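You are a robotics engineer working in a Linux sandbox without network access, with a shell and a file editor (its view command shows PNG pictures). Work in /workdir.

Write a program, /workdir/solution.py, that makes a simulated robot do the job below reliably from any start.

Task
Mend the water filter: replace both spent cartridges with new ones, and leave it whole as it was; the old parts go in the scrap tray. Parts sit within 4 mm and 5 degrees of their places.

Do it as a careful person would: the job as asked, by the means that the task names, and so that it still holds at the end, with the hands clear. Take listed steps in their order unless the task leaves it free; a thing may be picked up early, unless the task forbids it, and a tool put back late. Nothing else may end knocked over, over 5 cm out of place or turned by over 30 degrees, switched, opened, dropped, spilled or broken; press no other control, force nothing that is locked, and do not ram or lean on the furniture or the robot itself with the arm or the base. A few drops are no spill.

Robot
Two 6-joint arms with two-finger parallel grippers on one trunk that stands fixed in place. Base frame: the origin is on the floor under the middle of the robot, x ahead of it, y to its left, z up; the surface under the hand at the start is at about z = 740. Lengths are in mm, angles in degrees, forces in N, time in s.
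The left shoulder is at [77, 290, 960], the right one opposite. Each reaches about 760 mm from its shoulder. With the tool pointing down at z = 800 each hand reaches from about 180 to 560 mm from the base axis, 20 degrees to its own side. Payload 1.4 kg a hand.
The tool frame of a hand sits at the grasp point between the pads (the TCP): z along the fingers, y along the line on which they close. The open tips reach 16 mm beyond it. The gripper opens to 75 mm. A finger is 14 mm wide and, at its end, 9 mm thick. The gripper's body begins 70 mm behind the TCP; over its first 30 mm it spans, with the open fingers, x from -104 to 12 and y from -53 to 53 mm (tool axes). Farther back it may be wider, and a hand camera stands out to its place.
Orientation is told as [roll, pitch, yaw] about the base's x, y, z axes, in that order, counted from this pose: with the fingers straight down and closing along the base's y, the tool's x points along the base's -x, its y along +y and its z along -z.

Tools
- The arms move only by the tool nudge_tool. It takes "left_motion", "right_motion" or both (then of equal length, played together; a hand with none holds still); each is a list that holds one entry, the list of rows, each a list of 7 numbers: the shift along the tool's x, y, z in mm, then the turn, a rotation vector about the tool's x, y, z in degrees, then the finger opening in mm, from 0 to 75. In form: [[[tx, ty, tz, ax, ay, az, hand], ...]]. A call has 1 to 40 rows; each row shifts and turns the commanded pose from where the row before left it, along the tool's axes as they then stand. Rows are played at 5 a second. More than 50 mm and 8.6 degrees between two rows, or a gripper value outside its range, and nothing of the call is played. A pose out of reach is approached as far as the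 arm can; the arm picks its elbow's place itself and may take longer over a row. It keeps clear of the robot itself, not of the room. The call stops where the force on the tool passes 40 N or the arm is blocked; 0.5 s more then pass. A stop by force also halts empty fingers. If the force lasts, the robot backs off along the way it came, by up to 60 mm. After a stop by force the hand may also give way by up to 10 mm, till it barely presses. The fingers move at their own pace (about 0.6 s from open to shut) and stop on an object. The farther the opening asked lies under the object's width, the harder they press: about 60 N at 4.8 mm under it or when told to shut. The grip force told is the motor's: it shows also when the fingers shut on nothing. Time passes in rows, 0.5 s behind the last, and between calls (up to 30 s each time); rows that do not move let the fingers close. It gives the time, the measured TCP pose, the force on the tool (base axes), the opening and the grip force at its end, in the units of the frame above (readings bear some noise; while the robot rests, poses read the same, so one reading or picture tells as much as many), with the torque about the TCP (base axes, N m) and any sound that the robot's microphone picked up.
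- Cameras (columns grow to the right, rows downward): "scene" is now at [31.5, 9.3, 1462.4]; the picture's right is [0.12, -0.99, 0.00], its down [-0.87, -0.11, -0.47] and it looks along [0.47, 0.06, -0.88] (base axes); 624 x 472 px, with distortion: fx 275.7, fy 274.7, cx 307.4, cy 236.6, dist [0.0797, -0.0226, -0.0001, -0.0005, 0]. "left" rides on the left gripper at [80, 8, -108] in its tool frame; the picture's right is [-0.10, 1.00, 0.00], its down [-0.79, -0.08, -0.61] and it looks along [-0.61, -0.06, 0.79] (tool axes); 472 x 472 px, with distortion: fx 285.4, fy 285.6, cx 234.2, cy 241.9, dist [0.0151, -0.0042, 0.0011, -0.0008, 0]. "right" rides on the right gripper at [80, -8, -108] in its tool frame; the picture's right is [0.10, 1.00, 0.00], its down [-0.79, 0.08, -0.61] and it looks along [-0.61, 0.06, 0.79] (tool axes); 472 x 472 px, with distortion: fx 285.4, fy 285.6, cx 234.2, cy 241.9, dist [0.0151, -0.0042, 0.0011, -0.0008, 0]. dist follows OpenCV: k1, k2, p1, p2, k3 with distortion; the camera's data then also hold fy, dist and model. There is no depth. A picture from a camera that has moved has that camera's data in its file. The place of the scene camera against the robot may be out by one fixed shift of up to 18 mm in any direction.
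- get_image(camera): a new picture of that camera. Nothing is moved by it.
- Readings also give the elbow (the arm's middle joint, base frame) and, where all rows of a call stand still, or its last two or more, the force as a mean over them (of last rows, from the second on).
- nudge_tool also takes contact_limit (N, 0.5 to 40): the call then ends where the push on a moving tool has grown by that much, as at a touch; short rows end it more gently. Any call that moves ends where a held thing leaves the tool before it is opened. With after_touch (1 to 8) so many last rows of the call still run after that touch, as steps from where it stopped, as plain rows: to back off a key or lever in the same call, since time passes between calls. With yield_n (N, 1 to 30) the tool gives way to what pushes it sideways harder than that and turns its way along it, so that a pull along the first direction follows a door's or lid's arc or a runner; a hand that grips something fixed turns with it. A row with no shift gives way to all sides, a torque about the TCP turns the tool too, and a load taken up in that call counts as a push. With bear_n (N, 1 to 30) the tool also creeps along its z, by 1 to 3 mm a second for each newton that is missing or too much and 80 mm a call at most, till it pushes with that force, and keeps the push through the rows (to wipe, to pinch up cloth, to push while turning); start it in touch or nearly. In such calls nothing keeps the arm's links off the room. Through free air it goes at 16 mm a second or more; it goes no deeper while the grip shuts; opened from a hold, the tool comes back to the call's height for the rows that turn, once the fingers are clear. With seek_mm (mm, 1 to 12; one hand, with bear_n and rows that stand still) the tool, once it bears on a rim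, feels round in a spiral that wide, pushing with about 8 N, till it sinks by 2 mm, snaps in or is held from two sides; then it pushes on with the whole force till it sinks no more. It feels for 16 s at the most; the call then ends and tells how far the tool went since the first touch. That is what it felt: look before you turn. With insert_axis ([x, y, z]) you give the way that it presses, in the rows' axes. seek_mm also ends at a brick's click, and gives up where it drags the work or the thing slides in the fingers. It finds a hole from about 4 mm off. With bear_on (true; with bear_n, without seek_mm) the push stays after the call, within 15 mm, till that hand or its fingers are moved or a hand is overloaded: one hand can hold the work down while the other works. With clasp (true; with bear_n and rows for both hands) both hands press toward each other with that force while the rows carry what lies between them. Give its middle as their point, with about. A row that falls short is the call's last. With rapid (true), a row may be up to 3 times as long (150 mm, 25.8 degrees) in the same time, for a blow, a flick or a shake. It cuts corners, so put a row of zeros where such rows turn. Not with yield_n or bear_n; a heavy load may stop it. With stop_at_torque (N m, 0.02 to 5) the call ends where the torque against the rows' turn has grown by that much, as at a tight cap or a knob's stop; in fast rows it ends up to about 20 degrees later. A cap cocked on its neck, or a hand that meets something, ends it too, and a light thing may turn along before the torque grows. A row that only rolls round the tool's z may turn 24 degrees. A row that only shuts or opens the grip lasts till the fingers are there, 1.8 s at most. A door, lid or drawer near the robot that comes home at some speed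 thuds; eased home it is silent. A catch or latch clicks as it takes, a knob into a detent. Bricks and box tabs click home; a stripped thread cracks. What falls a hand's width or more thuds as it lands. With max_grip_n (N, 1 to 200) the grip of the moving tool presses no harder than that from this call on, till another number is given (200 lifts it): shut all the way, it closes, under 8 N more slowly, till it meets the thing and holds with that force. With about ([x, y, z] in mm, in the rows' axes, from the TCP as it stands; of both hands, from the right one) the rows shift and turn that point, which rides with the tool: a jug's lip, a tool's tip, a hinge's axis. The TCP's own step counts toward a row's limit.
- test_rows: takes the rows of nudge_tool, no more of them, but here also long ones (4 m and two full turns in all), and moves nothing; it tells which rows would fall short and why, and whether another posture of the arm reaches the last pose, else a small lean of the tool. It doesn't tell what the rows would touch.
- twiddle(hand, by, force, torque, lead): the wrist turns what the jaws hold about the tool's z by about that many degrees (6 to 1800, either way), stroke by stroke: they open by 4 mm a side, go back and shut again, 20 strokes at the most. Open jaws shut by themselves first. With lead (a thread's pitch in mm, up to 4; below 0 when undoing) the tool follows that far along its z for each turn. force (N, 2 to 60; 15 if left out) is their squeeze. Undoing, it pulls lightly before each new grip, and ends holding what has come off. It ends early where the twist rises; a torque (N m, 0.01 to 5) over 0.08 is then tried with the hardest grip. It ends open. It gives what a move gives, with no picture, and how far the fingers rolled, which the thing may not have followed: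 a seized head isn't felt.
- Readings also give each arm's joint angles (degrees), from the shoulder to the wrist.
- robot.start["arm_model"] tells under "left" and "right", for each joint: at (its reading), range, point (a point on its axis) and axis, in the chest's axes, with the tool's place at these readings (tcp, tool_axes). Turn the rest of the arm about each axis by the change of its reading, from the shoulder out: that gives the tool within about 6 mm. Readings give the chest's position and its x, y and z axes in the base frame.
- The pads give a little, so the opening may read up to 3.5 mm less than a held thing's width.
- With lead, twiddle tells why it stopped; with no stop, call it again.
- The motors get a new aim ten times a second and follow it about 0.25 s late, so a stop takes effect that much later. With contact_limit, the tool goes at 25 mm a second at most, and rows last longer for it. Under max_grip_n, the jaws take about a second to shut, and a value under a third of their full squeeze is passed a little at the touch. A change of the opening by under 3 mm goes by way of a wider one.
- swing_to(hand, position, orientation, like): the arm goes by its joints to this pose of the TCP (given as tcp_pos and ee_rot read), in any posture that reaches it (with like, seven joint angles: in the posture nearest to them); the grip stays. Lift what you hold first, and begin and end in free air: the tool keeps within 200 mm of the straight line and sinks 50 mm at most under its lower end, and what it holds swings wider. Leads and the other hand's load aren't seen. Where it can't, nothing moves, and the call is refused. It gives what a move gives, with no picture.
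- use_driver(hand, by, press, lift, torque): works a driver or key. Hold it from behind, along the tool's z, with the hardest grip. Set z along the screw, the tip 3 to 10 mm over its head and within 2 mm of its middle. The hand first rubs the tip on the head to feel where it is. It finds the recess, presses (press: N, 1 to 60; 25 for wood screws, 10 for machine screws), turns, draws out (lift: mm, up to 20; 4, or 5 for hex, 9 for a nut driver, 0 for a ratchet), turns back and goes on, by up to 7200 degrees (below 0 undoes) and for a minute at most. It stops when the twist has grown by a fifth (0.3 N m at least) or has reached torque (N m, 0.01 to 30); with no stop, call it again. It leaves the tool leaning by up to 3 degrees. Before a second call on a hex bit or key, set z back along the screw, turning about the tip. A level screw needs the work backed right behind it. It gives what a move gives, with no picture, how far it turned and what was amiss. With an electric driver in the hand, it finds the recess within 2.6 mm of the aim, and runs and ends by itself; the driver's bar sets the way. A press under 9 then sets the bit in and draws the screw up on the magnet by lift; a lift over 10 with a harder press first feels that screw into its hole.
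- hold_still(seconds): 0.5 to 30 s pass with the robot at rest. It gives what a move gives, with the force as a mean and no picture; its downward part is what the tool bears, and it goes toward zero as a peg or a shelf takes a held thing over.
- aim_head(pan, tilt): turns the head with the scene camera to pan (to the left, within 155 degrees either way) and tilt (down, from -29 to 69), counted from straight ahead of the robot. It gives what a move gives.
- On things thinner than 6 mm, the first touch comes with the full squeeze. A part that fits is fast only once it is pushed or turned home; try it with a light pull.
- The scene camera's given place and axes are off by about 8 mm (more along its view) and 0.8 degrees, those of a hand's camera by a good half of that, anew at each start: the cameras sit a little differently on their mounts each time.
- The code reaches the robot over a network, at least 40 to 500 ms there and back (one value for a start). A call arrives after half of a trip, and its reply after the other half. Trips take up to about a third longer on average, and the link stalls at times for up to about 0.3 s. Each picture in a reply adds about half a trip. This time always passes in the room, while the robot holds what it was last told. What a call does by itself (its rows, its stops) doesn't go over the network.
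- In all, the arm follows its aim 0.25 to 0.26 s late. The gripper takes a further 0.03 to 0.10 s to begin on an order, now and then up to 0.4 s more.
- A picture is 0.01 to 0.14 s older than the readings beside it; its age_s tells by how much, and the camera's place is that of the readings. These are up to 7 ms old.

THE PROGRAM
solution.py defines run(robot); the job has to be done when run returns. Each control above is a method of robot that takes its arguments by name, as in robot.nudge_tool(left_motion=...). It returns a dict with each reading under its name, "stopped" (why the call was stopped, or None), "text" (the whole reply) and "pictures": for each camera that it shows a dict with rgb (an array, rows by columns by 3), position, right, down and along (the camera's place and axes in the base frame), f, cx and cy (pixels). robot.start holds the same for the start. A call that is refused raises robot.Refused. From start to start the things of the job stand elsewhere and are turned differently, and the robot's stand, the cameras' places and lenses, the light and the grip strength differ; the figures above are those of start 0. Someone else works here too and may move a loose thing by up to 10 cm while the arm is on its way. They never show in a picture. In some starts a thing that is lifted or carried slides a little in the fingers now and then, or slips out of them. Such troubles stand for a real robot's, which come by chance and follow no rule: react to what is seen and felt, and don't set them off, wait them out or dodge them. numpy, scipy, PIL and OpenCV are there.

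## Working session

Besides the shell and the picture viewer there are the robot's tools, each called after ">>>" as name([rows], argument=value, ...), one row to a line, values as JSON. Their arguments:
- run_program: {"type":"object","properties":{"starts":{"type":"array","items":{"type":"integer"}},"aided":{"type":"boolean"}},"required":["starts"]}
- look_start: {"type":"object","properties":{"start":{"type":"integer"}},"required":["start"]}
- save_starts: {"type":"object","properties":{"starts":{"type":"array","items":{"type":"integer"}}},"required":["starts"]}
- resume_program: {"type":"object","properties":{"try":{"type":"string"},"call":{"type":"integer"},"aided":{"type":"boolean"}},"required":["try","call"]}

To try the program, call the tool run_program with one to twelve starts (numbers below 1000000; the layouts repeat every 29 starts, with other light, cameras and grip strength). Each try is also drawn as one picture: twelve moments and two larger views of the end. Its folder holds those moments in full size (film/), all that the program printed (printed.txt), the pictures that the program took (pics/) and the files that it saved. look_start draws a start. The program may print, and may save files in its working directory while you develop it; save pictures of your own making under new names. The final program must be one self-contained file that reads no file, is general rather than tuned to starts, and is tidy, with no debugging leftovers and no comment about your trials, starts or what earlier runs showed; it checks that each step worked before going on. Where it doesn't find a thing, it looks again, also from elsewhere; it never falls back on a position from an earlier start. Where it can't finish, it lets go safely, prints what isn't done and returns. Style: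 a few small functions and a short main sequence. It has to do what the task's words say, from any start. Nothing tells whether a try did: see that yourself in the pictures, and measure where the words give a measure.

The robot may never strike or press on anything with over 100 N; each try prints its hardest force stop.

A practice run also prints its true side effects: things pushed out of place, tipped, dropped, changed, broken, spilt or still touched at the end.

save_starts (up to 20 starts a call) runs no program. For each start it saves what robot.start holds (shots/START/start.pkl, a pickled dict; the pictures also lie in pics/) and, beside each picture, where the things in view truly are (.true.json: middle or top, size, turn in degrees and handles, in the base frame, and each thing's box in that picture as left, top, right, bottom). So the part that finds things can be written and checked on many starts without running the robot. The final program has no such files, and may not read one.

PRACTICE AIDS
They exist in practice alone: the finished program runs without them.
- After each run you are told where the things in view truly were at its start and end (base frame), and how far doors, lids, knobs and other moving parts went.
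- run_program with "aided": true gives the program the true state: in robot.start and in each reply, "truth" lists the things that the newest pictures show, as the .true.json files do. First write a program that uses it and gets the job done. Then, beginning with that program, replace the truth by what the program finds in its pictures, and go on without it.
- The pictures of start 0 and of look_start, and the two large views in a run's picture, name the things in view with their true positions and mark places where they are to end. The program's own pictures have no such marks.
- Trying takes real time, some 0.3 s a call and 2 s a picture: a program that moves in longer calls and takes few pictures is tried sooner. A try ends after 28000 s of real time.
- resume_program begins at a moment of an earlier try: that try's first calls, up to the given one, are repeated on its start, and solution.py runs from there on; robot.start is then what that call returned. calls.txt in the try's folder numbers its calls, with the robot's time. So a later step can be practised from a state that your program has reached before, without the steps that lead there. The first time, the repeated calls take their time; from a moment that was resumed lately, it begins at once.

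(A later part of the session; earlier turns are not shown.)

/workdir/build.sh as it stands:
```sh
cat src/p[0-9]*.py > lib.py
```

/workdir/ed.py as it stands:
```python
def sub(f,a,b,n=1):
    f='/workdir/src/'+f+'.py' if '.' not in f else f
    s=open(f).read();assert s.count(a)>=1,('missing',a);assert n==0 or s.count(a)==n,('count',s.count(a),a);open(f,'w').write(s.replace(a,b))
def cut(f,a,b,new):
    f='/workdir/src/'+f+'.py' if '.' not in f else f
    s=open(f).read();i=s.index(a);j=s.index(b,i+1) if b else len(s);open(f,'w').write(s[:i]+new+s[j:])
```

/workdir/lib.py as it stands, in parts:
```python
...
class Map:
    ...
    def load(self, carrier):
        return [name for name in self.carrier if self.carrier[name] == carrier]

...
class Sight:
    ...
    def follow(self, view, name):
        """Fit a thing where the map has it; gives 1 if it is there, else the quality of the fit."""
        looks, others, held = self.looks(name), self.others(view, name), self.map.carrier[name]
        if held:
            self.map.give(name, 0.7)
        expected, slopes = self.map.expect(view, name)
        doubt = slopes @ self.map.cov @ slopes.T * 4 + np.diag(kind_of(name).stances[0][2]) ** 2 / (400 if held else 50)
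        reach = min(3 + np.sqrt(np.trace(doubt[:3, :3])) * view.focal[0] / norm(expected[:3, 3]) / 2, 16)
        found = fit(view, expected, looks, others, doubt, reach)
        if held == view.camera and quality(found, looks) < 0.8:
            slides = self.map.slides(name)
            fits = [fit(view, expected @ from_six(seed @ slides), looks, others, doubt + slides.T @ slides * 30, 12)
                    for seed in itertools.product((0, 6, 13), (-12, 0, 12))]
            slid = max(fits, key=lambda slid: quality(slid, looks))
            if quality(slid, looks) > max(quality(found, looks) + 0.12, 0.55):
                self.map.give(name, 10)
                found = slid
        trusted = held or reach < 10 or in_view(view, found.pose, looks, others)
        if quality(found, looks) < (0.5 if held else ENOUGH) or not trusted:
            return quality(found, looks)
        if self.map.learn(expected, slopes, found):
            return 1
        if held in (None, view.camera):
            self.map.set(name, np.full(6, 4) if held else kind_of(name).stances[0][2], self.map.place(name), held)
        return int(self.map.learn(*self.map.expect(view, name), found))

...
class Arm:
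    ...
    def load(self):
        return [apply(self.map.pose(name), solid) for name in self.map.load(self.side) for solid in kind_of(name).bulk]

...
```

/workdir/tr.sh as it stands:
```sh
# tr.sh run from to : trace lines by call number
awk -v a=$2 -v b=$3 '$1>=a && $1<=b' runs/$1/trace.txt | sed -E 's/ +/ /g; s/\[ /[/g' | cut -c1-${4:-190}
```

```bash
cd /workdir; grep -n -E "scrap|release|install" runs/025_start92/trace.txt | head -9; sh tr.sh 025_start92 62 125 200 | grep -v -E "=settle" | head -90
```

```text
45: 37   90   release hood at [ 320.6 -677.4  738.1] lean 0
49: 40   93  scrap spent 1
80: 66  153   release spent 1 at [ 343.7 -352.1  814.4] lean 50
85: 70  157  scrap spent 2
117:102  231   release spent 2 at [ 448.4 -353.   812.6] lean 50
122:106  234  install 
163:149  313   release fresh 1 at [ 343.7 -148.3  869. ] lean 0
169:153  317  install 
210:199  392   release fresh 2 at [342.7 -74.3 869.8] lean 1
 62 147 =look right sp1[in hand [-2.4 0.1 -14.9] l50] try ERR 
 63 147 =look left sp1[in hand [-2.2 0.1 -15.1] l49] hod try let ERR hood(13,-2,-0|2) leaflet(1,5,1|2)
 64 151 =move (345,-341,804 t36 h91) r miss [-1.8 1.4 2.5] [0.4 0.2 0.2] F[0 0 0] w43.0
 65 152 =push 3 z806.0 F[1 0 2] w43.0
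 66 153 =push 0 z806.4 F[0 0 0] w43.0
 66 153 release spent 1 at [343.7 -352.1 814.4] lean 50
 67 155 =jaws 56 F[-2 1 0] w56.3
 68 157 =move (345,-380,863 t36 h92) r miss [2. 1.2 -0.4] [-0.3 0.3 0. ] F[0 2 -1] w56.3
 69 157 =look right sp1(3,-11,-50|41) try ERR 
 70 157 =look left hod try let ERR hood(12,-3,0|2) leaflet(1,5,1|2)
 70 157 scrap spent 2
 70 157 pick spent 2
 71 169 =travel (250,420,1040 t10 h30) l miss [-0.4 1.1 0.4] [-0.4 0.2 0.1] F[3 -1 3] w74.9
 71 169 grasp right spent 2 (342,-74,854 t35 h45) grip (-2,0,-15 t35 h0)
 72 171 =jaws 62 F[-1 1 0] w62.2
 73 177 =travel (310,-107,920 t35 h45) r miss [-3.3 -2.6 1. ] [-0.4 0.9 0.2] F[0 0 -1] w62.2
 74 178 =move (310,-107,920 t35 h45) r miss [-1.3 -0.3 1.8] [-0.4 0.2 0. ] F[0 -1 -1] w62.2
 75 178 =look right fir let fr2 ERR leaflet(2,5,1|2) fresh2(-6,1,0|0)
 76 181 =move (327,-89,883 t35 h45) r miss [-2. 0.2 -2.6] [-0.3 0.4 -0. ] F[-1 0 -1] w62.2
 78 182 =look right fir fr2 ERR fresh2(-6,1,0|0)
 79 185 =move (341,-74,854 t35 h45) r miss [-1.3 -0.7 -1.9] [-0.4 0.6 -0.3] F[0 0 0] w62.2
 81 188 =jaws 0 F[1 0 1] w42.7
 82 191 =move (342,-74,880 t35 h46) r miss [5.9 3.4 8. ] [0.4 -2.1 -0.1] F[-1 -1 0] w42.7
 83 192 !! None pop 
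 83 192 =move (342,-74,910 t35 h46) r miss [0.4 0.2 2.1] [0.2 -0.4 -0.1] F[1 -1 -1] w42.7
 84 192 =look right fr1 fr2 ERR fresh1(-7,2,-0|1) fresh2(-6,1,0|1)
 85 202 =travel (445,-338,861 t15 h91) r miss [-0.1 -2.2 -4.8] [0.1 -0.3 -0.1] F[0 0 -1] w42.7
 86 207 =travel (371,-207,944 t40 h-59) l miss [-2.4 -1.1 2.1] [0.3 0.2 -0.2] F[2 -2 2] w74.9
 87 209 =move (445,-338,861 t15 h91) r miss [-1.6 -1.5 -4.1] [0.4 -0.2 -0.1] F[1 -1 -2] w42.7
 90 212 =look right sp1(0,-0,2|1) try let ERR leaflet(2,5,1|2)
 91 212 =look left sp1 sp2(3,2,1|0)[in hand [-0.5 -1.5 -14.9] l50] hod try let ERR spent2(4,-23,16|3) hood(12,-5,0|2) leaflet(2,5,1|2)
 92 215 =move (444,-339,820 t15 h91) r miss [-0.2 3.7 10.4] [-0.1 1.2 -0.2] F[1 -2 2] w42.7
 98 222 =look right let DOUBT {'spent 1'} ERR leaflet(2,5,1|2)
 99 222 =look left sp1(2,2,-5|0) sp2[in hand [0.8 -1.5 -15.6] l54] hod let ERR spent1(3,-7,-5|0) spent2(5,-29,7|-9) hood(12,-5,0|2) leaflet(2,5,1|2)
100 228 =move (444,-339,801 t12 h92) r miss [2.6 -2. 1. ] [-0.4 -0.2 -0.1] F[1 -2 1] w42.7
101 230 =push 3 z801.8 F[-2 0 3] w42.7
102 231 =push 0 z801.9 F[-2 0 1] w42.7
102 231 release spent 2 at [448.4 -353. 812.6] lean 50
103 232 =jaws 56 F[-2 0 0] w56.3
104 234 =move (447,-356,870 t11 h91) r miss [3.1 0.9 -2.4] [-0.2 -0.6 -0.2] F[2 -1 0] w56.3
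105 234 =look right sp1(0,5,5|1) sp2(-2,14,-44|48) try(2,6,-0|0) let(0,-2,-0|0) ERR spent1(1,-4,1|1) tray(2,-5,-0|1) leaflet(2,5,1|2)
106 234 =look left sp1(1,1,-1|0) hod try(0,3,-0|0) let ERR hood(10,-6,1|2) leaflet(2,4,1|2)
106 234 install 
106 234 pick fresh 1
107 244 =travel (250,-420,1040 t10 h-30) r miss [0. -1.8 0.8] [0.9 -0.7 0.4] F[-1 1 -1] w56.3
107 244 grasp left fresh 1 (448,202,824 t35 h-16) grip (-2,0,-15 t35 h0)
108 245 =jaws 62 F[0 -2 0] w61.9
109 251 =travel (404,214,890 t35 h-16) l miss [-0.5 -1. -2.7] [0.1 0.7 0.3] F[0 -1 -1] w61.9
110 252 =move (404,214,890 t35 h-16) l miss [-1. -0.4 -1.4] [0. 0.4 0.3] F[1 -1 0] w61.9
111 252 =look left let fr1 fr2 ERR leaflet(2,5,1|2) fresh1(-7,2,-0|0) fresh2(-6,1,-0|1)
112 255 =move (428,207,853 t35 h-15) l miss [-5. 0.3 -2.4] [0.3 0.8 0.1] F[-3 0 0] w61.9
115 258 =look left fr1 fr2 ERR fresh1(-7,2,-0|0) fresh2(-6,1,-0|0)
116 260 =move (447,201,825 t35 h-15) l miss [-2.6 0.1 -1. ] [0.1 0.3 0.1] F[-3 1 0] w61.9
119 265 =jaws 0 F[-1 0 -1] w43.2
120 267 =move (446,201,849 t35 h-15) l miss [-0.4 -0.2 -1.4] [-0. -0.1 0. ] F[1 0 -1] w43.2
121 269 =move (446,201,879 t35 h-15) l miss [1.3 -0.3 -2.5] [-0. -0.1 0. ] F[1 0 -1] w43.2
122 269 =look left fr1[in hand [-2.2 0.1 -16.1] l0] fr2 ERR fresh1(-6,2,-1|0) fresh2(-6,1,-0|0)
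123 276 =travel (343,-146,908 t35 h-60) l miss [0.1 0.7 -3.4] [-0.3 0.2 -0.1] F[-1 0 -1] w43.2
124 280 =travel (250,-253,988 t40 h48) r miss [2.1 -3. -0.3] [1. 0.2 -0.1] F[-2 1 0] w56.3
125 282 =move (343,-146,908 t35 h-60) l miss [-0.5 -0.4 -2.9] [-0.2 0.1 -0. ] F[1 -1 -1] w43.2
```

View /workdir/runs/025_start92/film.png

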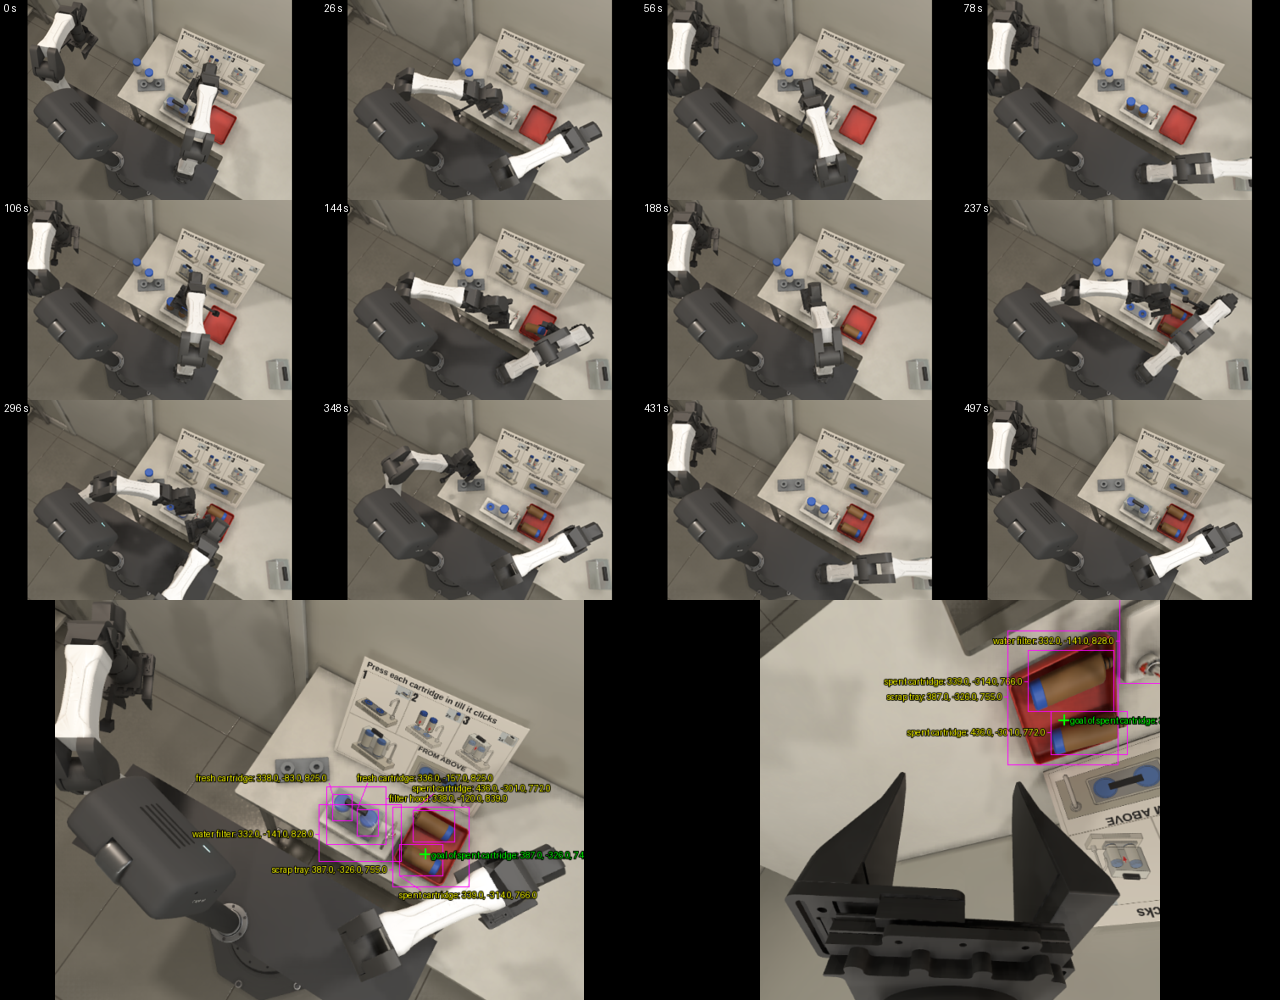

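```bash
cd /workdir; cat mont.py | head -20; python3 -c "
import cv2,numpy as np
ims=[cv2.resize(cv2.imread('runs/025_start92/ov/%03d.jpg'%n),(600,600)) for n in (78,84,90,91,98,99)]
cv2.imwrite('v/a.png',np.vstack([np.hstack(ims[:3]),np.hstack(ims[3:])]))"; grep -n -E "scrap|release|install" runs/025_start45/trace.txt | head -9; grep -E "=look" runs/025_start45/trace.txt | awk '$1>40 && $1<125' | grep -E "sp|DOUBT" | sed -E 's/ +/ /g' | cut -c1-200
```

```text
import sys,cv2,numpy as np
def mont(files,out,cols=3,scale=1.0,crop=None,labels=None):
    ims=[]
    for i,f in enumerate(files):
        im=cv2.imread(f) if isinstance(f,str) else f.copy()
        if crop: im=im[crop[1]:crop[3],crop[0]:crop[2]]
        im=cv2.resize(im,None,fx=scale,fy=scale,interpolation=cv2.INTER_CUBIC if scale>=1 else cv2.INTER_AREA)
        lab=labels[i] if labels else (f[-28:] if isinstance(f,str) else str(i))
        cv2.putText(im,lab,(3,14),0,0.45,(0,255,255),1)
        ims.append(im)
    h=max(i.shape[0] for i in ims); w=max(i.shape[1] for i in ims)
    rows=(len(ims)+cols-1)//cols
    M=np.zeros((rows*h,cols*w,3),np.uint8)
    for k,im in enumerate(ims):
        M[k//cols*h:k//cols*h+im.shape[0],k%cols*w:k%cols*w+im.shape[1]]=im
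    cv2.imwrite(out,M)
if __name__=='__main__':
    mont(sys.argv[4:],sys.argv[1],int(sys.argv[2]),float(sys.argv[3]))
45: 47  107   release hood at [ 440.5 -559.8  739. ] lean 0
49: 50  111  scrap spent 1
80: 79  170   release spent 1 at [ 381.4 -259.6  814.3] lean 50
85: 83  174  scrap spent 2
117:116  252   release spent 2 at [ 486.7 -255.7  812.2] lean 50
122:120  255  install 
163:165  336   release fresh 1 at [415.4 -15.1 869.9] lean 0
169:169  340  install 
210:211  409   release fresh 2 at [414.5  59.5 869.4] lean 1
 64 137 =look right sp1[in hand [ -2.5 -0.1 -13.8] l1] fr2 ERR 
 71 159 =look right sp1(0,-2,-1|0)[in hand [ -3. -0.2 -13.6] l50] try(1,2,0|0) ERR 
 72 159 =look left sp1[in hand [ -3.1 -0.1 -13.4] l50] try let ERR leaflet(4,-3,0|0)
 75 164 =look right sp1[in hand [ -2.7 -0.2 -14. ] l50] try ERR 
 76 164 =look left sp1[in hand [ -2.8 -0.1 -14. ] l49] try let ERR leaflet(5,-2,0|0)
 82 174 =look right sp1(7,-11,-49|40) try ERR 
 83 174 =look left sp1 try let ERR leaflet(5,-2,0|1)
102 231 =look right sp1(2,-0,1|1) try(2,-0,-0|0) let ERR spent1(2,-4,0|-1) tray(3,-4,-0|-0) leaflet(5,-2,0|1)
103 231 =look left sp1(-1,2,-0|0) sp2(2,4,-0|1)[in hand [ -0.1 -1.9 -13.2] l50] hod(1,-1,1|0) try(-1,2,0|0) let ERR spent2(5,-28,15|-1) hood(4,-6,1|1) tray(2,-3,-0|-0) leaflet(5,-2,0|1)
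113 244 =look left sp1 hod try let ERR spent1(1,-8,-0|-1) hood(4,-7,2|1) tray(2,-4,0|0) leaflet(5,-2,0|1)
119 255 =look right sp2(2,16,-42|47) let DOUBT {'spent 1', 'tray'} ERR spent2(5,-5,4|0) leaflet(5,-2,0|1)
120 255 =look left sp1(-10,13,-1|2) hod try(2,9,0|0) let ERR spent1(1,-5,-1|-0) hood(4,-7,2|1) tray(0,-6,-0|0) leaflet(5,-2,0|1)
```

View /workdir/v/a.png

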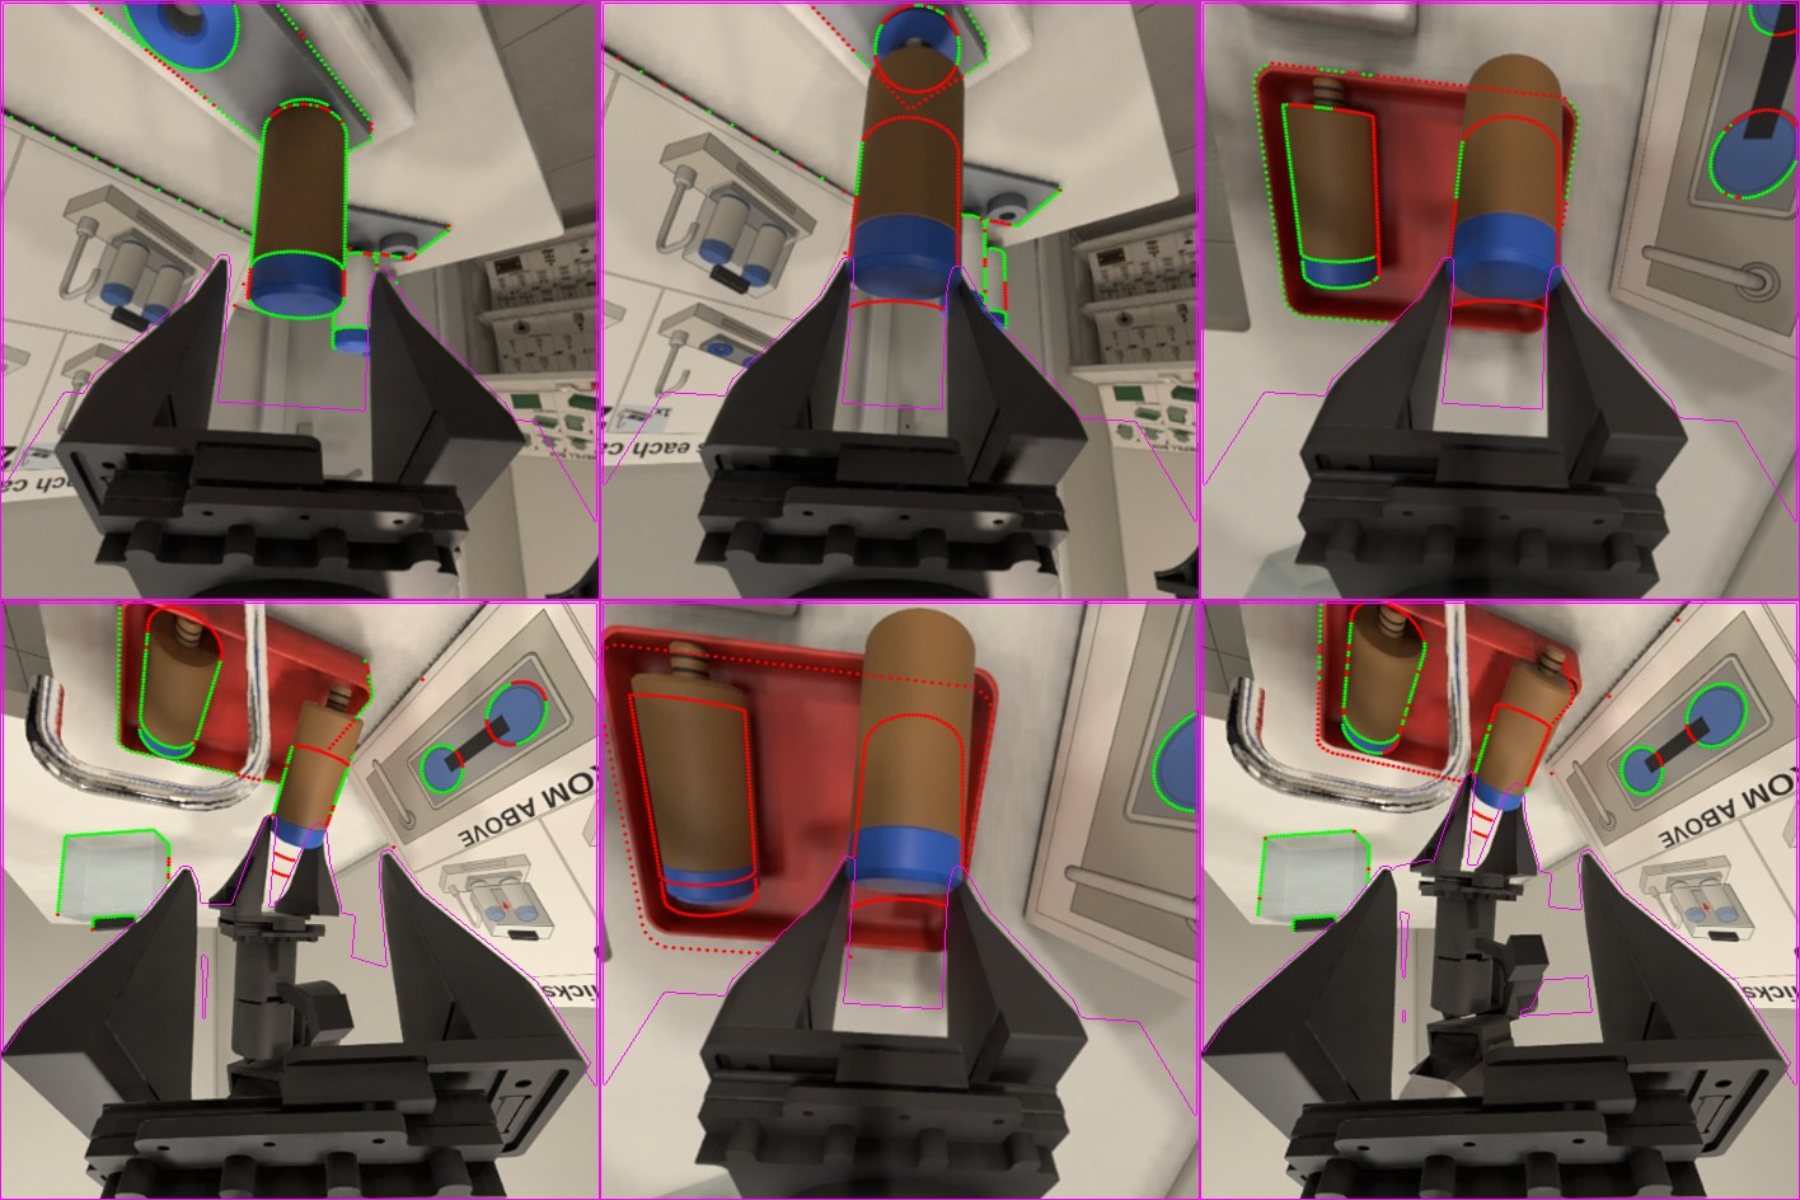

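```bash
cd /workdir; cat > unseen.py <<'E'
import pickle,sys,glob,re
from off import *
tot=0
for d in sorted(sum([glob.glob('runs/%s*'%a) for a in sys.argv[1:]],[])):
    S=pickle.load(open(d+'/states.pkl','rb'));T={int(l.split()[0]):l for l in open(d+'/trace.txt') if '=look' in l};bad=[]
    for c,s in S.items():
        m,_,cam,_=pickle.loads(s)
        if m.load(cam) and c in T:
            tot+=1
            if 'in hand' not in T[c]: bad.append((c,m.load(cam)[0]))
    if bad: print(d[5:],bad)
print(tot)
E
python3 unseen.py 023 024 025; cat r3.py; cat hb.sh
```

```text
025_start45 [(98, 'spent 2'), (102, 'spent 2'), (112, 'spent 2')]
025_start92 [(84, 'spent 2'), (90, 'spent 2'), (98, 'spent 2')]
816
from dev import *
import lib
def spy(run,call,names=None):
    S,c,w=state(run,call);print('==',run,call,c,w)
    of=lib.fit;ol=Map.learn;ofo=Sight.follow;os_=Sight.search;cur=[0,0]
    def fit(view,guess,looks,others,doubt,reach):
        f=of(view,guess,looks,others,doubt,reach)
        if cur[1]: cur[1].append((quality(f,looks),f,in_view(view,f.pose,looks,others),promise(view,f.pose,telling(view,f.pose,looks,others,view.hidden),2)))
        elif f.shown.sum(): print('  follow',cur[0],'reach %.1f q %.2f'%(reach,quality(f,looks)),f.agreed.astype(int),f.shown,'inview',in_view(view,f.pose,looks,others),'step',to_six(inv(guess)@f.pose))
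        return f
    def learn(m,*a,**k):
        r=ol(m,*a,**k);print('    learn',r,'%.0f'%m.surprise);return r
    def follow(s,v,n): cur[:]=n,0;return ofo(s,v,n)
    def search(s,v,n):
        cur[:]=n,[(0,None,0,0)];r=os_(s,v,n);e=s.map.eye(v)
        print('  search',n,r,['q%.2f iv%d p%.2f r%d %s'%(q,iv,p,s.has_room(n,e@f.pose),(e@f.pose)[:3,3].round()) for q,f,iv,p in sorted(cur[1],key=lambda x:-x[0])[:3] if f]);return r
    lib.fit,Map.learn,Sight.follow,Sight.search=fit,learn,follow,search
    try: S.look(c,w)
    finally: lib.fit,Map.learn,Sight.follow,Sight.search=of,ol,ofo,os_
    return S
if __name__=='__main__':
    for k in sys.argv[2:]: spy(sys.argv[1],int(k))
export OMP_NUM_THREADS=1
i=0; for r in "$@"; do i=$((i+1)); if [ $((i%2)) = 1 ]; then A="$A $r"; else B="$B $r"; fi; done
python3 hb.py a $A & python3 hb.py b $B; wait
python3 - <<'F'
import pickle,numpy as np
np.set_printoptions(precision=2,suppress=True,linewidth=200)
R=pickle.load(open('/tmp/hb_a.pkl','rb'))+pickle.load(open('/tmp/hb_b.pkl','rb'))
for kind in ('hood','spent','fresh'):
  for own in (1,0):
    X=[r for r in R if r[2].startswith(kind) and r[3]==own]
    print(kind,own,len(X),'seen %.2f'%np.mean([r[4] for r in X]),'q',np.percentile([r[5] for r in X],[5,25,50,90]),'best',np.percentile([r[6] for r in X],[5,25,50]),'tilt',np.percentile([abs(r[8]) for r in X],[50,90,98]))
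X=[r for r in R if r[9] and r[2][0]!='s']
for kind in 'fh':
    Y=[r for r in X if r[2][0]==kind]
    print(kind,len(Y),'lateral',np.percentile([np.hypot(*r[7][:2]) for r in Y],[50,75,90,100]),'z',np.percentile([abs(r[7][2]) for r in Y],[50,90,100]),'tilt',np.percentile([abs(r[8]) for r in Y],[50,90,100]))
print([(r[0][4:].replace('start',''),r[1],r[2][0],r[7].round(1).tolist(),round(r[8],1)) for r in X if np.hypot(*r[7][:2])>2.8 or abs(r[8])>2])
F
```

```bash
cd /workdir; cat > e.py <<'E'
from ed import *
sub('p5','itertools.product((0, 6, 13), (-12, 0, 12))','itertools.product((0, 7, 14, 22, 30), (-12, 0, 12))')
E
python3 e.py; sh build.sh; python3 r3.py 025_start92 84 90 98 2>&1 | grep -E "^==|spent 2|learn|=look" | cut -c1-170 | awk '/follow spent 2/{if($7>0.5)print; next} {print}' | grep -v learn;  python3 r3.py 025_start45 98 102 112 2>&1 | grep -E "=look" | cut -c1-200
```

```text
== 025_start92 84 right []
  follow spent 2 reach 12.0 q 0.55 [16 68] [ 34 113] inview False step [-2.  -0.1 -3.2  0.5 13.7 -0.1]
  follow spent 2 reach 12.0 q 0.51 [13 66] [ 34 114] inview False step [-4.  -0.1 -3.6  0.4  2.3 -0. ]
  follow spent 2 reach 12.0 q 0.94 [ 80 109] [ 84 110] inview True step [-4.6 -0.2 -6.1  0.6 12.2 -0.1]
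  follow spent 2 reach 12.0 q 0.95 [ 81 109] [ 84 110] inview True step [-3.  -0.2  1.8  0.6 12.2 -0.1]
  follow spent 2 reach 12.0 q 0.95 [ 82 108] [ 85 109] inview True step [-6.3 -0.2  1.4  0.6  0.2  0.1]
  follow spent 2 reach 12.0 q 0.95 [ 82 108] [ 85 110] inview True step [ -9.5  -0.2  -0.3   0.6 -11.7   0.1]
 84    0  =look right sp2(-2,-3,-28|0)[in hand [ 2.3  0.3 12.4] l1] fr1 fr2 ERR fresh1(-7,2,-0|1) fresh2(-6,1,0|1)
== 025_start92 90 right ['tray']
 90    0  =look right sp1(0,-0,2|1) try let ERR leaflet(2,5,1|2)
== 025_start92 98 right ['tray']
 98    0  =look right let DOUBT {'spent 1'} ERR leaflet(2,5,1|2)
 98    0  =look right sp2(-1,-2,-30|2)[in hand [ 0.9 -0.2 14.8] l1] fr1 ERR 
102    0  =look right sp1(2,-0,1|1) try(2,-0,-0|0) let ERR spent1(2,-4,0|-1) tray(3,-4,-0|-0) leaflet(5,-2,0|1)
112    0  =look right try(2,6,0|0) ERR tray(2,-3,-0|-0)
```

```bash
cd /workdir; sh tr.sh 025_start55 207 222 170 | grep -v -E "=settle|=jaws"; echo; sh tr.sh 025_start89 122 140 170 | grep -v -E "=settle|=jaws"; python3 fin.py 025
```

```text
207 406 =move (439,-480,881 t40 h-30) r miss [0.7 0.5 -1. ] [-0.3 0.2 0. ] F[0 0 -1] w74.8
209 410 !! stopped in row 7 (right hand): the held thing left the tool; the commanded pose is now the measured one None 
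209 410 TROUBLE the right arm was stopped
209 410 recover 
211 413 put_on_hood 
212 415 =travel (376,-450,942 t25 h-25) r miss [1.9 -1.6 2.2] [-0.5 -0.7 -0. ] F[0 1 0] w74.6
213 415 =look right hod(-3,-2,-2|3) ERR hood(1,-5,1|-0)
213 415 pick hood
213 415 grasp right hood (452,-489,880 t41 h-24) grip (-0,-4,140 t40 h90)
215 420 =travel (405,-467,941 t41 h-24) r miss [0.1 0.9 -0.6] [-0.6 -0.1 -0.3] F[0 0 0] w74.6
216 421 =move (405,-467,941 t41 h-24) r miss [1.9 -0.1 2.5] [-0.6 -0.4 -0.3] F[0 1 1] w74.6
217 421 =look right hod ERR hood(1,-5,1|-0)
218 423 =move (432,-479,907 t40 h-24) r miss [-0.7 0. -3.2] [-0.4 0.5 -0.1] F[2 -1 -1] w74.6
219 423 =look right hod ERR hood(1,-5,1|-0)
220 426 =move (452,-488,881 t40 h-24) r miss [-0.1 -1. -1.9] [-0.4 0.5 -0.1] F[1 -1 0] w74.6

124 277 =move (528,248,851 t35 h0) l miss [-0.2 -0.9 -4.7] [-0.1 0.4 0.1] F[-1 -1 -4] w43.2
125 280 !! stopped in row 8 (left hand): the held thing left the tool; the commanded pose is now the measured one None 
125 280 TROUBLE the left arm was stopped
125 280 recover 
127 283 install 
128 286 =travel (460,255,995 t25 h-6) l miss [2. 1.4 -0.7] [-0.1 -0.5 -0.1] F[-2 1 -1] w62.2
129 286 =look left let fr1(-4,-1,3|1) fr2 ERR 
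129 286 pick fresh 1
129 286 grasp left fresh 1 (527,247,828 t36 h-17) grip (-2,0,-15 t35 h0)
131 292 =travel (482,260,893 t36 h-17) l miss [0.2 -0.4 -0.8] [-0.2 0.5 -0.4] F[1 -1 0] w62.2
132 293 =move (482,260,893 t36 h-17) l miss [0. 0.1 -0.7] [-0.1 0.5 -0.5] F[1 -1 1] w62.2
133 293 =look left let fr1(1,0,-2|0) fr2 ERR 
134 296 =move (508,253,854 t36 h-18) l miss [-0.6 2.3 -1.1] [0. 0.5 -0.4] F[0 0 0] w62.2
137 299 =look left let fr1 fr2 ERR 
138 301 =move (528,247,825 t35 h-18) l miss [-0.7 0.2 1.9] [-0. -0.4 -0.2] F[-3 1 0] w62.2
025_start45 1.0/0 1.4/0 hood 1.0/0/0 filter 0/0
025_start55 0.0/1 2.0/2 hood 1.0/0/0 filter 0/0
025_start84 1.0/1 1.0/1 hood 1.4/-1/0 filter 0/0
025_start85 0.0/0 0.0/0 hood 1.4/0/0 filter 0/0
025_start86 1.0/0 0.0/0 hood 1.0/-1/0 filter 0/0
025_start87 1.0/1 1.0/1 hood 0.0/1/0 filter 0/0
025_start88 1.0/0 1.0/1 hood 1.0/0/0 filter 0/0
025_start89 1.4/1 1.4/2 hood 0.0/-1/0 filter 0/0
025_start90 1.4/1 0.0/1 hood 0.0/0/0 filter 0/0
025_start91 2.0/1 0.6/1 hood 1.1/-1/0 filter 2/2
025_start92 1.0/1 1.0/1 hood 1.4/-1/0 filter 0/0
025_start93 0.0/1 1.4/1 hood 1.4/-1/0 filter 0/0
```

>>> run_program(starts=[94,95,96,97,98,99,100,101,102,103,104,105], aided=true)

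```text
start 94: the program ran to its end; ended at 548 s after 262 calls; force stops 0; side effects: none; picture: runs/026_start94/film.png
truly, at the start (base frame, mm): water filter middle [408.0, 10.0, 828.0], turned -98.0 degrees; filter hood middle [415.0, 30.0, 839.0], turned -98.0 degrees; fresh cartridge middle [385.0, 236.0, 794.0], turned 73.0 degrees; fresh cartridge middle [518.0, 58.0, 794.0], turned 3.0 degrees; spent cartridge middle [421.0, 67.0, 825.0], turned -98.0 degrees; spent cartridge middle [410.0, -6.0, 825.0], turned -98.0 degrees; filter scrap top [435.0, -190.0, 744.0], turned -90.0 degrees; cartridge holder middle [470.0, 250.0, 751.0], turned -90.0 degrees; scrap tray middle [435.0, -190.0, 755.0], turned -90.0 degrees; filter leaflet middle [663.0, 32.0, 873.0], turned -90.0 degrees
truly, at the end (base frame, mm): water filter middle [408.0, 10.0, 828.0], turned -98.0 degrees; filter hood middle [416.0, 29.0, 839.0], turned -98.0 degrees; fresh cartridge middle [420.0, 67.0, 825.0], turned 67.0 degrees; fresh cartridge middle [410.0, -6.0, 825.0], turned -34.0 degrees; spent cartridge middle [482.0, -196.0, 766.0], turned 180.0 degrees; spent cartridge middle [379.0, -176.0, 766.0], turned 179.0 degrees; filter scrap top [435.0, -189.0, 744.0], turned -91.0 degrees; cartridge holder middle [470.0, 250.0, 751.0], turned -90.0 degrees; scrap tray middle [435.0, -189.0, 755.0], turned -91.0 degrees

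calls 263 t 548.1 cpu 86

start 95: the program ran to its end; ended at 539 s after 258 calls; force stops 0; side effects: none; picture: runs/026_start95/film.png
truly, at the start (base frame, mm): water filter middle [443.0, 86.0, 828.0], turned -97.0 degrees; filter hood middle [450.0, 106.0, 839.0], turned -97.0 degrees; fresh cartridge middle [431.0, 300.0, 794.0], turned -91.0 degrees; fresh cartridge middle [543.0, -17.0, 794.0], turned 180.0 degrees; spent cartridge middle [454.0, 143.0, 825.0], turned -97.0 degrees; spent cartridge middle [445.0, 70.0, 825.0], turned -97.0 degrees; filter scrap top [485.0, -140.0, 744.0], turned -90.0 degrees; scrap tray middle [485.0, -140.0, 755.0], turned -90.0 degrees; cartridge holder middle [520.0, 300.0, 751.0], turned -90.0 degrees; filter leaflet middle [697.0, 47.0, 873.0], turned -88.0 degrees
truly, at the end (base frame, mm): water filter middle [443.0, 86.0, 828.0], turned -97.0 degrees; filter hood middle [450.0, 107.0, 839.0], turned -97.0 degrees; fresh cartridge middle [455.0, 143.0, 825.0], turned -97.0 degrees; fresh cartridge middle [446.0, 69.0, 825.0], turned -172.0 degrees; spent cartridge middle [530.0, -141.0, 766.0], turned -180.0 degrees; spent cartridge middle [437.0, -126.0, 766.0], turned 0.0 degrees; filter scrap top [485.0, -138.0, 744.0], turned -91.0 degrees; cartridge holder middle [520.0, 300.0, 751.0], turned -90.0 degrees

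calls 259 t 539.4 cpu 101

start 96: the program ran to its end; ended at 516 s after 282 calls; force stops 0; side effects: none; picture: runs/026_start96/film.png
truly, at the start (base frame, mm): water filter middle [447.0, -36.0, 828.0], turned -87.0 degrees; filter hood middle [450.0, -14.0, 839.0], turned -87.0 degrees; fresh cartridge middle [385.0, 252.0, 794.0], turned 60.0 degrees; fresh cartridge middle [382.0, 172.0, 794.0], turned 141.0 degrees; spent cartridge middle [448.0, 23.0, 825.0], turned -87.0 degrees; spent cartridge middle [452.0, -51.0, 825.0], turned -87.0 degrees; filter scrap top [435.0, -240.0, 744.0], turned -90.0 degrees; scrap tray middle [435.0, -240.0, 755.0], turned -90.0 degrees; cartridge holder middle [470.0, 200.0, 751.0], turned -90.0 degrees
truly, at the end (base frame, mm): water filter middle [447.0, -36.0, 828.0], turned -87.0 degrees; filter hood middle [450.0, -13.0, 839.0], turned -88.0 degrees; fresh cartridge middle [448.0, 23.0, 825.0], turned 62.0 degrees; fresh cartridge middle [452.0, -50.0, 825.0], turned 84.0 degrees; spent cartridge middle [485.0, -239.0, 766.0], turned -179.0 degrees; spent cartridge middle [397.0, -228.0, 766.0], turned 1.0 degrees; filter scrap top [435.0, -240.0, 744.0], turned -90.0 degrees; scrap tray middle [435.0, -240.0, 755.0], turned -90.0 degrees; cartridge holder middle [470.0, 200.0, 751.0], turned -90.0 degrees

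calls 283 t 516.4 cpu 83

start 97: the program ran to its end; ended at 580 s after 270 calls; force stops 0; side effects: none; picture: runs/026_start97/film.png
truly, at the start (base frame, mm): water filter middle [392.0, -17.0, 828.0], turned -67.0 degrees; filter hood middle [388.0, 4.0, 839.0], turned -67.0 degrees; fresh cartridge middle [319.0, 255.0, 794.0], turned 171.0 degrees; fresh cartridge middle [302.0, 154.0, 794.0], turned 13.0 degrees; spent cartridge middle [373.0, 38.0, 825.0], turned -67.0 degrees; spent cartridge middle [402.0, -30.0, 825.0], turned -67.0 degrees; filter scrap top [385.0, -240.0, 744.0], turned -90.0 degrees; cartridge holder middle [420.0, 200.0, 751.0], turned -90.0 degrees; scrap tray middle [385.0, -240.0, 755.0], turned -90.0 degrees; filter leaflet middle [601.0, -16.0, 873.0], turned -90.0 degrees
truly, at the end (base frame, mm): water filter middle [392.0, -17.0, 828.0], turned -67.0 degrees; filter hood middle [388.0, 4.0, 839.0], turned -67.0 degrees; fresh cartridge middle [402.0, -30.0, 825.0], turned 45.0 degrees; fresh cartridge middle [373.0, 38.0, 825.0], turned -38.0 degrees; spent cartridge middle [336.0, -229.0, 766.0], turned 180.0 degrees; spent cartridge middle [437.0, -233.0, 766.0], turned 180.0 degrees; filter scrap top [385.0, -240.0, 744.0], turned -90.0 degrees; scrap tray middle [385.0, -240.0, 755.0], turned -90.0 degrees; cartridge holder middle [420.0, 200.0, 751.0], turned -90.0 degrees

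calls 271 t 580.1 cpu 84

start 98: the program ran to its end; ended at 474 s after 249 calls; force stops 0; side effects: none; picture: runs/026_start98/film.png
truly, at the start (base frame, mm): water filter middle [479.0, -77.0, 828.0], turned -87.0 degrees; filter hood middle [483.0, -55.0, 839.0], turned -87.0 degrees; fresh cartridge middle [399.0, 75.0, 794.0], turned 133.0 degrees; fresh cartridge middle [368.0, 200.0, 794.0], turned 77.0 degrees; spent cartridge middle [481.0, -19.0, 825.0], turned -87.0 degrees; spent cartridge middle [485.0, -92.0, 825.0], turned -87.0 degrees; filter scrap top [435.0, -290.0, 744.0], turned -90.0 degrees; scrap tray middle [435.0, -290.0, 755.0], turned -90.0 degrees; cartridge holder middle [470.0, 150.0, 751.0], turned -90.0 degrees; filter leaflet middle [655.0, -170.0, 873.0], turned -89.0 degrees
truly, at the end (base frame, mm): water filter middle [479.0, -77.0, 828.0], turned -87.0 degrees; filter hood middle [483.0, -55.0, 839.0], turned -87.0 degrees; fresh cartridge middle [485.0, -93.0, 825.0], turned 106.0 degrees; fresh cartridge middle [482.0, -20.0, 825.0], turned 20.0 degrees; spent cartridge middle [495.0, -291.0, 766.0], turned 180.0 degrees; spent cartridge middle [375.0, -277.0, 766.0], turned -180.0 degrees; filter scrap top [435.0, -290.0, 744.0], turned -90.0 degrees; scrap tray middle [435.0, -290.0, 755.0], turned -90.0 degrees

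calls 250 t 474.4 cpu 91

start 99: the program ran to its end; ended at 585 s after 262 calls; force stops 0; side effects: none; picture: runs/026_start99/film.png
truly, at the start (base frame, mm): water filter middle [459.0, 20.0, 828.0], turned -90.0 degrees; filter hood middle [463.0, 41.0, 839.0], turned -90.0 degrees; fresh cartridge middle [428.0, 205.0, 794.0], turned 35.0 degrees; fresh cartridge middle [566.0, -13.0, 794.0], turned -37.0 degrees; spent cartridge middle [463.0, 78.0, 825.0], turned -90.0 degrees; spent cartridge middle [464.0, 4.0, 825.0], turned -90.0 degrees; filter scrap top [485.0, -190.0, 744.0], turned -90.0 degrees; scrap tray middle [485.0, -190.0, 755.0], turned -90.0 degrees; cartridge holder middle [520.0, 250.0, 751.0], turned -90.0 degrees
truly, at the end (base frame, mm): water filter middle [459.0, 20.0, 828.0], turned -90.0 degrees; filter hood middle [464.0, 42.0, 839.0], turned -91.0 degrees; fresh cartridge middle [463.0, 78.0, 825.0], turned 5.0 degrees; fresh cartridge middle [463.0, 4.0, 825.0], turned -52.0 degrees; spent cartridge middle [515.0, -190.0, 766.0], turned 179.0 degrees; spent cartridge middle [430.0, -177.0, 766.0], turned 180.0 degrees; filter scrap top [485.0, -189.0, 744.0], turned -90.0 degrees; cartridge holder middle [520.0, 250.0, 751.0], turned -90.0 degrees; scrap tray middle [485.0, -189.0, 755.0], turned -90.0 degrees

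calls 263 t 584.5 cpu 89

start 100: the program ran to its end; ended at 459 s after 242 calls; force stops 0; side effects: none; picture: runs/026_start100/film.png
truly, at the start (base frame, mm): water filter middle [432.0, -50.0, 828.0], turned -86.0 degrees; filter hood middle [436.0, -28.0, 839.0], turned -86.0 degrees; fresh cartridge middle [385.0, 206.0, 794.0], turned -62.0 degrees; fresh cartridge middle [393.0, 109.0, 794.0], turned 9.0 degrees; spent cartridge middle [433.0, 9.0, 825.0], turned -86.0 degrees; spent cartridge middle [438.0, -65.0, 825.0], turned -86.0 degrees; filter scrap top [435.0, -290.0, 744.0], turned -90.0 degrees; cartridge holder middle [470.0, 150.0, 751.0], turned -90.0 degrees; scrap tray middle [435.0, -290.0, 755.0], turned -90.0 degrees; filter leaflet middle [668.0, -86.0, 873.0], turned -90.0 degrees
truly, at the end (base frame, mm): water filter middle [432.0, -50.0, 828.0], turned -86.0 degrees; filter hood middle [435.0, -28.0, 839.0], turned -87.0 degrees; fresh cartridge middle [438.0, -66.0, 825.0], turned -58.0 degrees; fresh cartridge middle [433.0, 8.0, 825.0], turned -1.0 degrees; spent cartridge middle [484.0, -296.0, 766.0], turned 178.0 degrees; spent cartridge middle [383.0, -278.0, 766.0], turned 178.0 degrees; filter scrap top [435.0, -290.0, 744.0], turned -90.0 degrees; scrap tray middle [435.0, -290.0, 755.0], turned -90.0 degrees; cartridge holder middle [470.0, 150.0, 751.0], turned -90.0 degrees

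calls 243 t 459.1 cpu 80

start 101: the program ran to its end; ended at 492 s after 246 calls; force stops 0; side effects: none; picture: runs/026_start101/film.png
truly, at the start (base frame, mm): water filter middle [338.0, -142.0, 828.0], turned -76.0 degrees; filter hood middle [338.0, -120.0, 839.0], turned -76.0 degrees; fresh cartridge middle [459.0, -46.0, 794.0], turned -22.0 degrees; fresh cartridge middle [321.0, 95.0, 794.0], turned 127.0 degrees; spent cartridge middle [328.0, -84.0, 825.0], turned -76.0 degrees; spent cartridge middle [347.0, -156.0, 825.0], turned -76.0 degrees; filter scrap top [385.0, -340.0, 744.0], turned -90.0 degrees; scrap tray middle [385.0, -340.0, 755.0], turned -90.0 degrees; cartridge holder middle [420.0, 100.0, 751.0], turned -90.0 degrees; filter leaflet middle [614.0, -115.0, 873.0], turned -90.0 degrees
truly, at the end (base frame, mm): water filter middle [338.0, -142.0, 828.0], turned -76.0 degrees; filter hood middle [338.0, -121.0, 839.0], turned -76.0 degrees; fresh cartridge middle [347.0, -156.0, 825.0], turned -37.0 degrees; fresh cartridge middle [329.0, -85.0, 825.0], turned 111.0 degrees; spent cartridge middle [430.0, -346.0, 766.0], turned 178.0 degrees; spent cartridge middle [331.0, -327.0, 766.0], turned 178.0 degrees; filter scrap top [385.0, -339.0, 744.0], turned -90.0 degrees; scrap tray middle [385.0, -339.0, 755.0], turned -90.0 degrees

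calls 247 t 491.8 cpu 83

start 102: the program ran to its end; ended at 507 s after 251 calls; force stops 0; side effects: none; picture: runs/026_start102/film.png
truly, at the start (base frame, mm): water filter middle [385.0, -124.0, 828.0], turned -87.0 degrees; filter hood middle [388.0, -103.0, 839.0], turned -87.0 degrees; fresh cartridge middle [512.0, -58.0, 794.0], turned -3.0 degrees; fresh cartridge middle [366.0, 54.0, 794.0], turned 32.0 degrees; spent cartridge middle [386.0, -66.0, 825.0], turned -87.0 degrees; spent cartridge middle [390.0, -139.0, 825.0], turned -87.0 degrees; filter scrap top [435.0, -340.0, 744.0], turned -90.0 degrees; scrap tray middle [435.0, -340.0, 755.0], turned -90.0 degrees; cartridge holder middle [470.0, 100.0, 751.0], turned -90.0 degrees; filter leaflet middle [666.0, -100.0, 873.0], turned -90.0 degrees
truly, at the end (base frame, mm): water filter middle [385.0, -124.0, 828.0], turned -87.0 degrees; filter hood middle [387.0, -101.0, 839.0], turned -87.0 degrees; fresh cartridge middle [386.0, -66.0, 825.0], turned 1.0 degrees; fresh cartridge middle [390.0, -140.0, 825.0], turned 23.0 degrees; spent cartridge middle [483.0, -345.0, 766.0], turned 179.0 degrees; spent cartridge middle [398.0, -327.0, 766.0], turned 0.0 degrees; filter scrap top [435.0, -339.0, 744.0], turned -90.0 degrees; scrap tray middle [435.0, -339.0, 755.0], turned -90.0 degrees

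calls 252 t 506.8 cpu 84

start 103: the program ran to its end; ended at 497 s after 255 calls; force stops 0; side effects: none; picture: runs/026_start103/film.png
truly, at the start (base frame, mm): water filter middle [414.0, -6.0, 828.0], turned -89.0 degrees; filter hood middle [418.0, 16.0, 839.0], turned -89.0 degrees; fresh cartridge middle [584.0, 217.0, 794.0], turned 177.0 degrees; fresh cartridge middle [364.0, 166.0, 794.0], turned 162.0 degrees; spent cartridge middle [417.0, 53.0, 825.0], turned -89.0 degrees; spent cartridge middle [419.0, -21.0, 825.0], turned -89.0 degrees; filter scrap top [435.0, -240.0, 744.0], turned -90.0 degrees; scrap tray middle [435.0, -240.0, 755.0], turned -90.0 degrees; filter leaflet middle [651.0, -76.0, 873.0], turned -93.0 degrees; cartridge holder middle [470.0, 200.0, 751.0], turned -90.0 degrees
truly, at the end (base frame, mm): water filter middle [414.0, -6.0, 828.0], turned -89.0 degrees; filter hood middle [417.0, 17.0, 839.0], turned -89.0 degrees; fresh cartridge middle [417.0, 53.0, 825.0], turned 147.0 degrees; fresh cartridge middle [419.0, -22.0, 825.0], turned 166.0 degrees; spent cartridge middle [486.0, -233.0, 766.0], turned 180.0 degrees; spent cartridge middle [391.0, -228.0, 766.0], turned -1.0 degrees; filter scrap top [435.0, -240.0, 744.0], turned -90.0 degrees; scrap tray middle [435.0, -240.0, 755.0], turned -90.0 degrees; cartridge holder middle [470.0, 200.0, 751.0], turned -90.0 degrees

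calls 256 t 496.6 cpu 93

start 104: the program ran to its end; ended at 575 s after 304 calls; force stops 0; side effects: none; picture: runs/026_start104/film.png
truly, at the start (base frame, mm): water filter middle [482.0, -112.0, 828.0], turned -63.0 degrees; filter hood middle [476.0, -90.0, 839.0], turned -63.0 degrees; fresh cartridge middle [427.0, 63.0, 794.0], turned 111.0 degrees; fresh cartridge middle [442.0, 138.0, 794.0], turned 174.0 degrees; spent cartridge middle [460.0, -57.0, 825.0], turned -63.0 degrees; spent cartridge middle [493.0, -124.0, 825.0], turned -63.0 degrees; filter scrap top [485.0, -340.0, 744.0], turned -90.0 degrees; scrap tray middle [485.0, -340.0, 755.0], turned -90.0 degrees; filter leaflet middle [714.0, -99.0, 873.0], turned -91.0 degrees; cartridge holder middle [520.0, 100.0, 751.0], turned -90.0 degrees
truly, at the end (base frame, mm): water filter middle [482.0, -112.0, 828.0], turned -63.0 degrees; filter hood middle [475.0, -90.0, 839.0], turned -62.0 degrees; fresh cartridge middle [494.0, -123.0, 825.0], turned 137.0 degrees; fresh cartridge middle [459.0, -56.0, 825.0], turned 157.0 degrees; spent cartridge middle [534.0, -333.0, 766.0], turned 0.0 degrees; spent cartridge middle [427.0, -330.0, 766.0], turned 0.0 degrees; filter scrap top [485.0, -340.0, 744.0], turned -90.0 degrees; scrap tray middle [485.0, -340.0, 755.0], turned -90.0 degrees
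132 the right arm was stopped;
calls 305 t 574.5 cpu 96

start 105: the program ran to its end; ended at 614 s after 278 calls; force stops 0; side effects: none; picture: runs/026_start105/film.png
truly, at the start (base frame, mm): water filter middle [380.0, -48.0, 828.0], turned -91.0 degrees; filter hood middle [385.0, -27.0, 839.0], turned -91.0 degrees; fresh cartridge middle [399.0, 174.0, 762.0], turned -123.0 degrees; fresh cartridge middle [280.0, -12.0, 794.0], turned 9.0 degrees; spent cartridge middle [386.0, 10.0, 825.0], turned -91.0 degrees; spent cartridge middle [385.0, -64.0, 825.0], turned -91.0 degrees; filter scrap top [335.0, -240.0, 744.0], turned -90.0 degrees; cartridge holder middle [308.0, 179.0, 751.0], turned -98.0 degrees; scrap tray middle [335.0, -240.0, 755.0], turned -90.0 degrees; filter leaflet middle [567.0, -64.0, 873.0], turned -90.0 degrees
truly, at the end (base frame, mm): water filter middle [380.0, -48.0, 828.0], turned -91.0 degrees; filter hood middle [386.0, -25.0, 839.0], turned -92.0 degrees; fresh cartridge middle [386.0, 11.0, 825.0], turned -135.0 degrees; fresh cartridge middle [384.0, -63.0, 825.0], turned 9.0 degrees; spent cartridge middle [280.0, -224.0, 766.0], turned 178.0 degrees; spent cartridge middle [379.0, -226.0, 766.0], turned 179.0 degrees; filter scrap top [335.0, -238.0, 744.0], turned -91.0 degrees; scrap tray middle [335.0, -238.0, 755.0], turned -91.0 degrees; cartridge holder middle [308.0, 179.0, 751.0], turned -98.0 degrees; door lever middle [692.0, 512.0, 1021.0], turned to -0.0 degrees (shut 0.0, open 40.0)
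truly, parts that move: door lever turns from 0 (shut) to 40 (open) degrees: -0 at the start, -0 to -0 on the way, -0 at the end

calls 279 t 614.2 cpu 110
```

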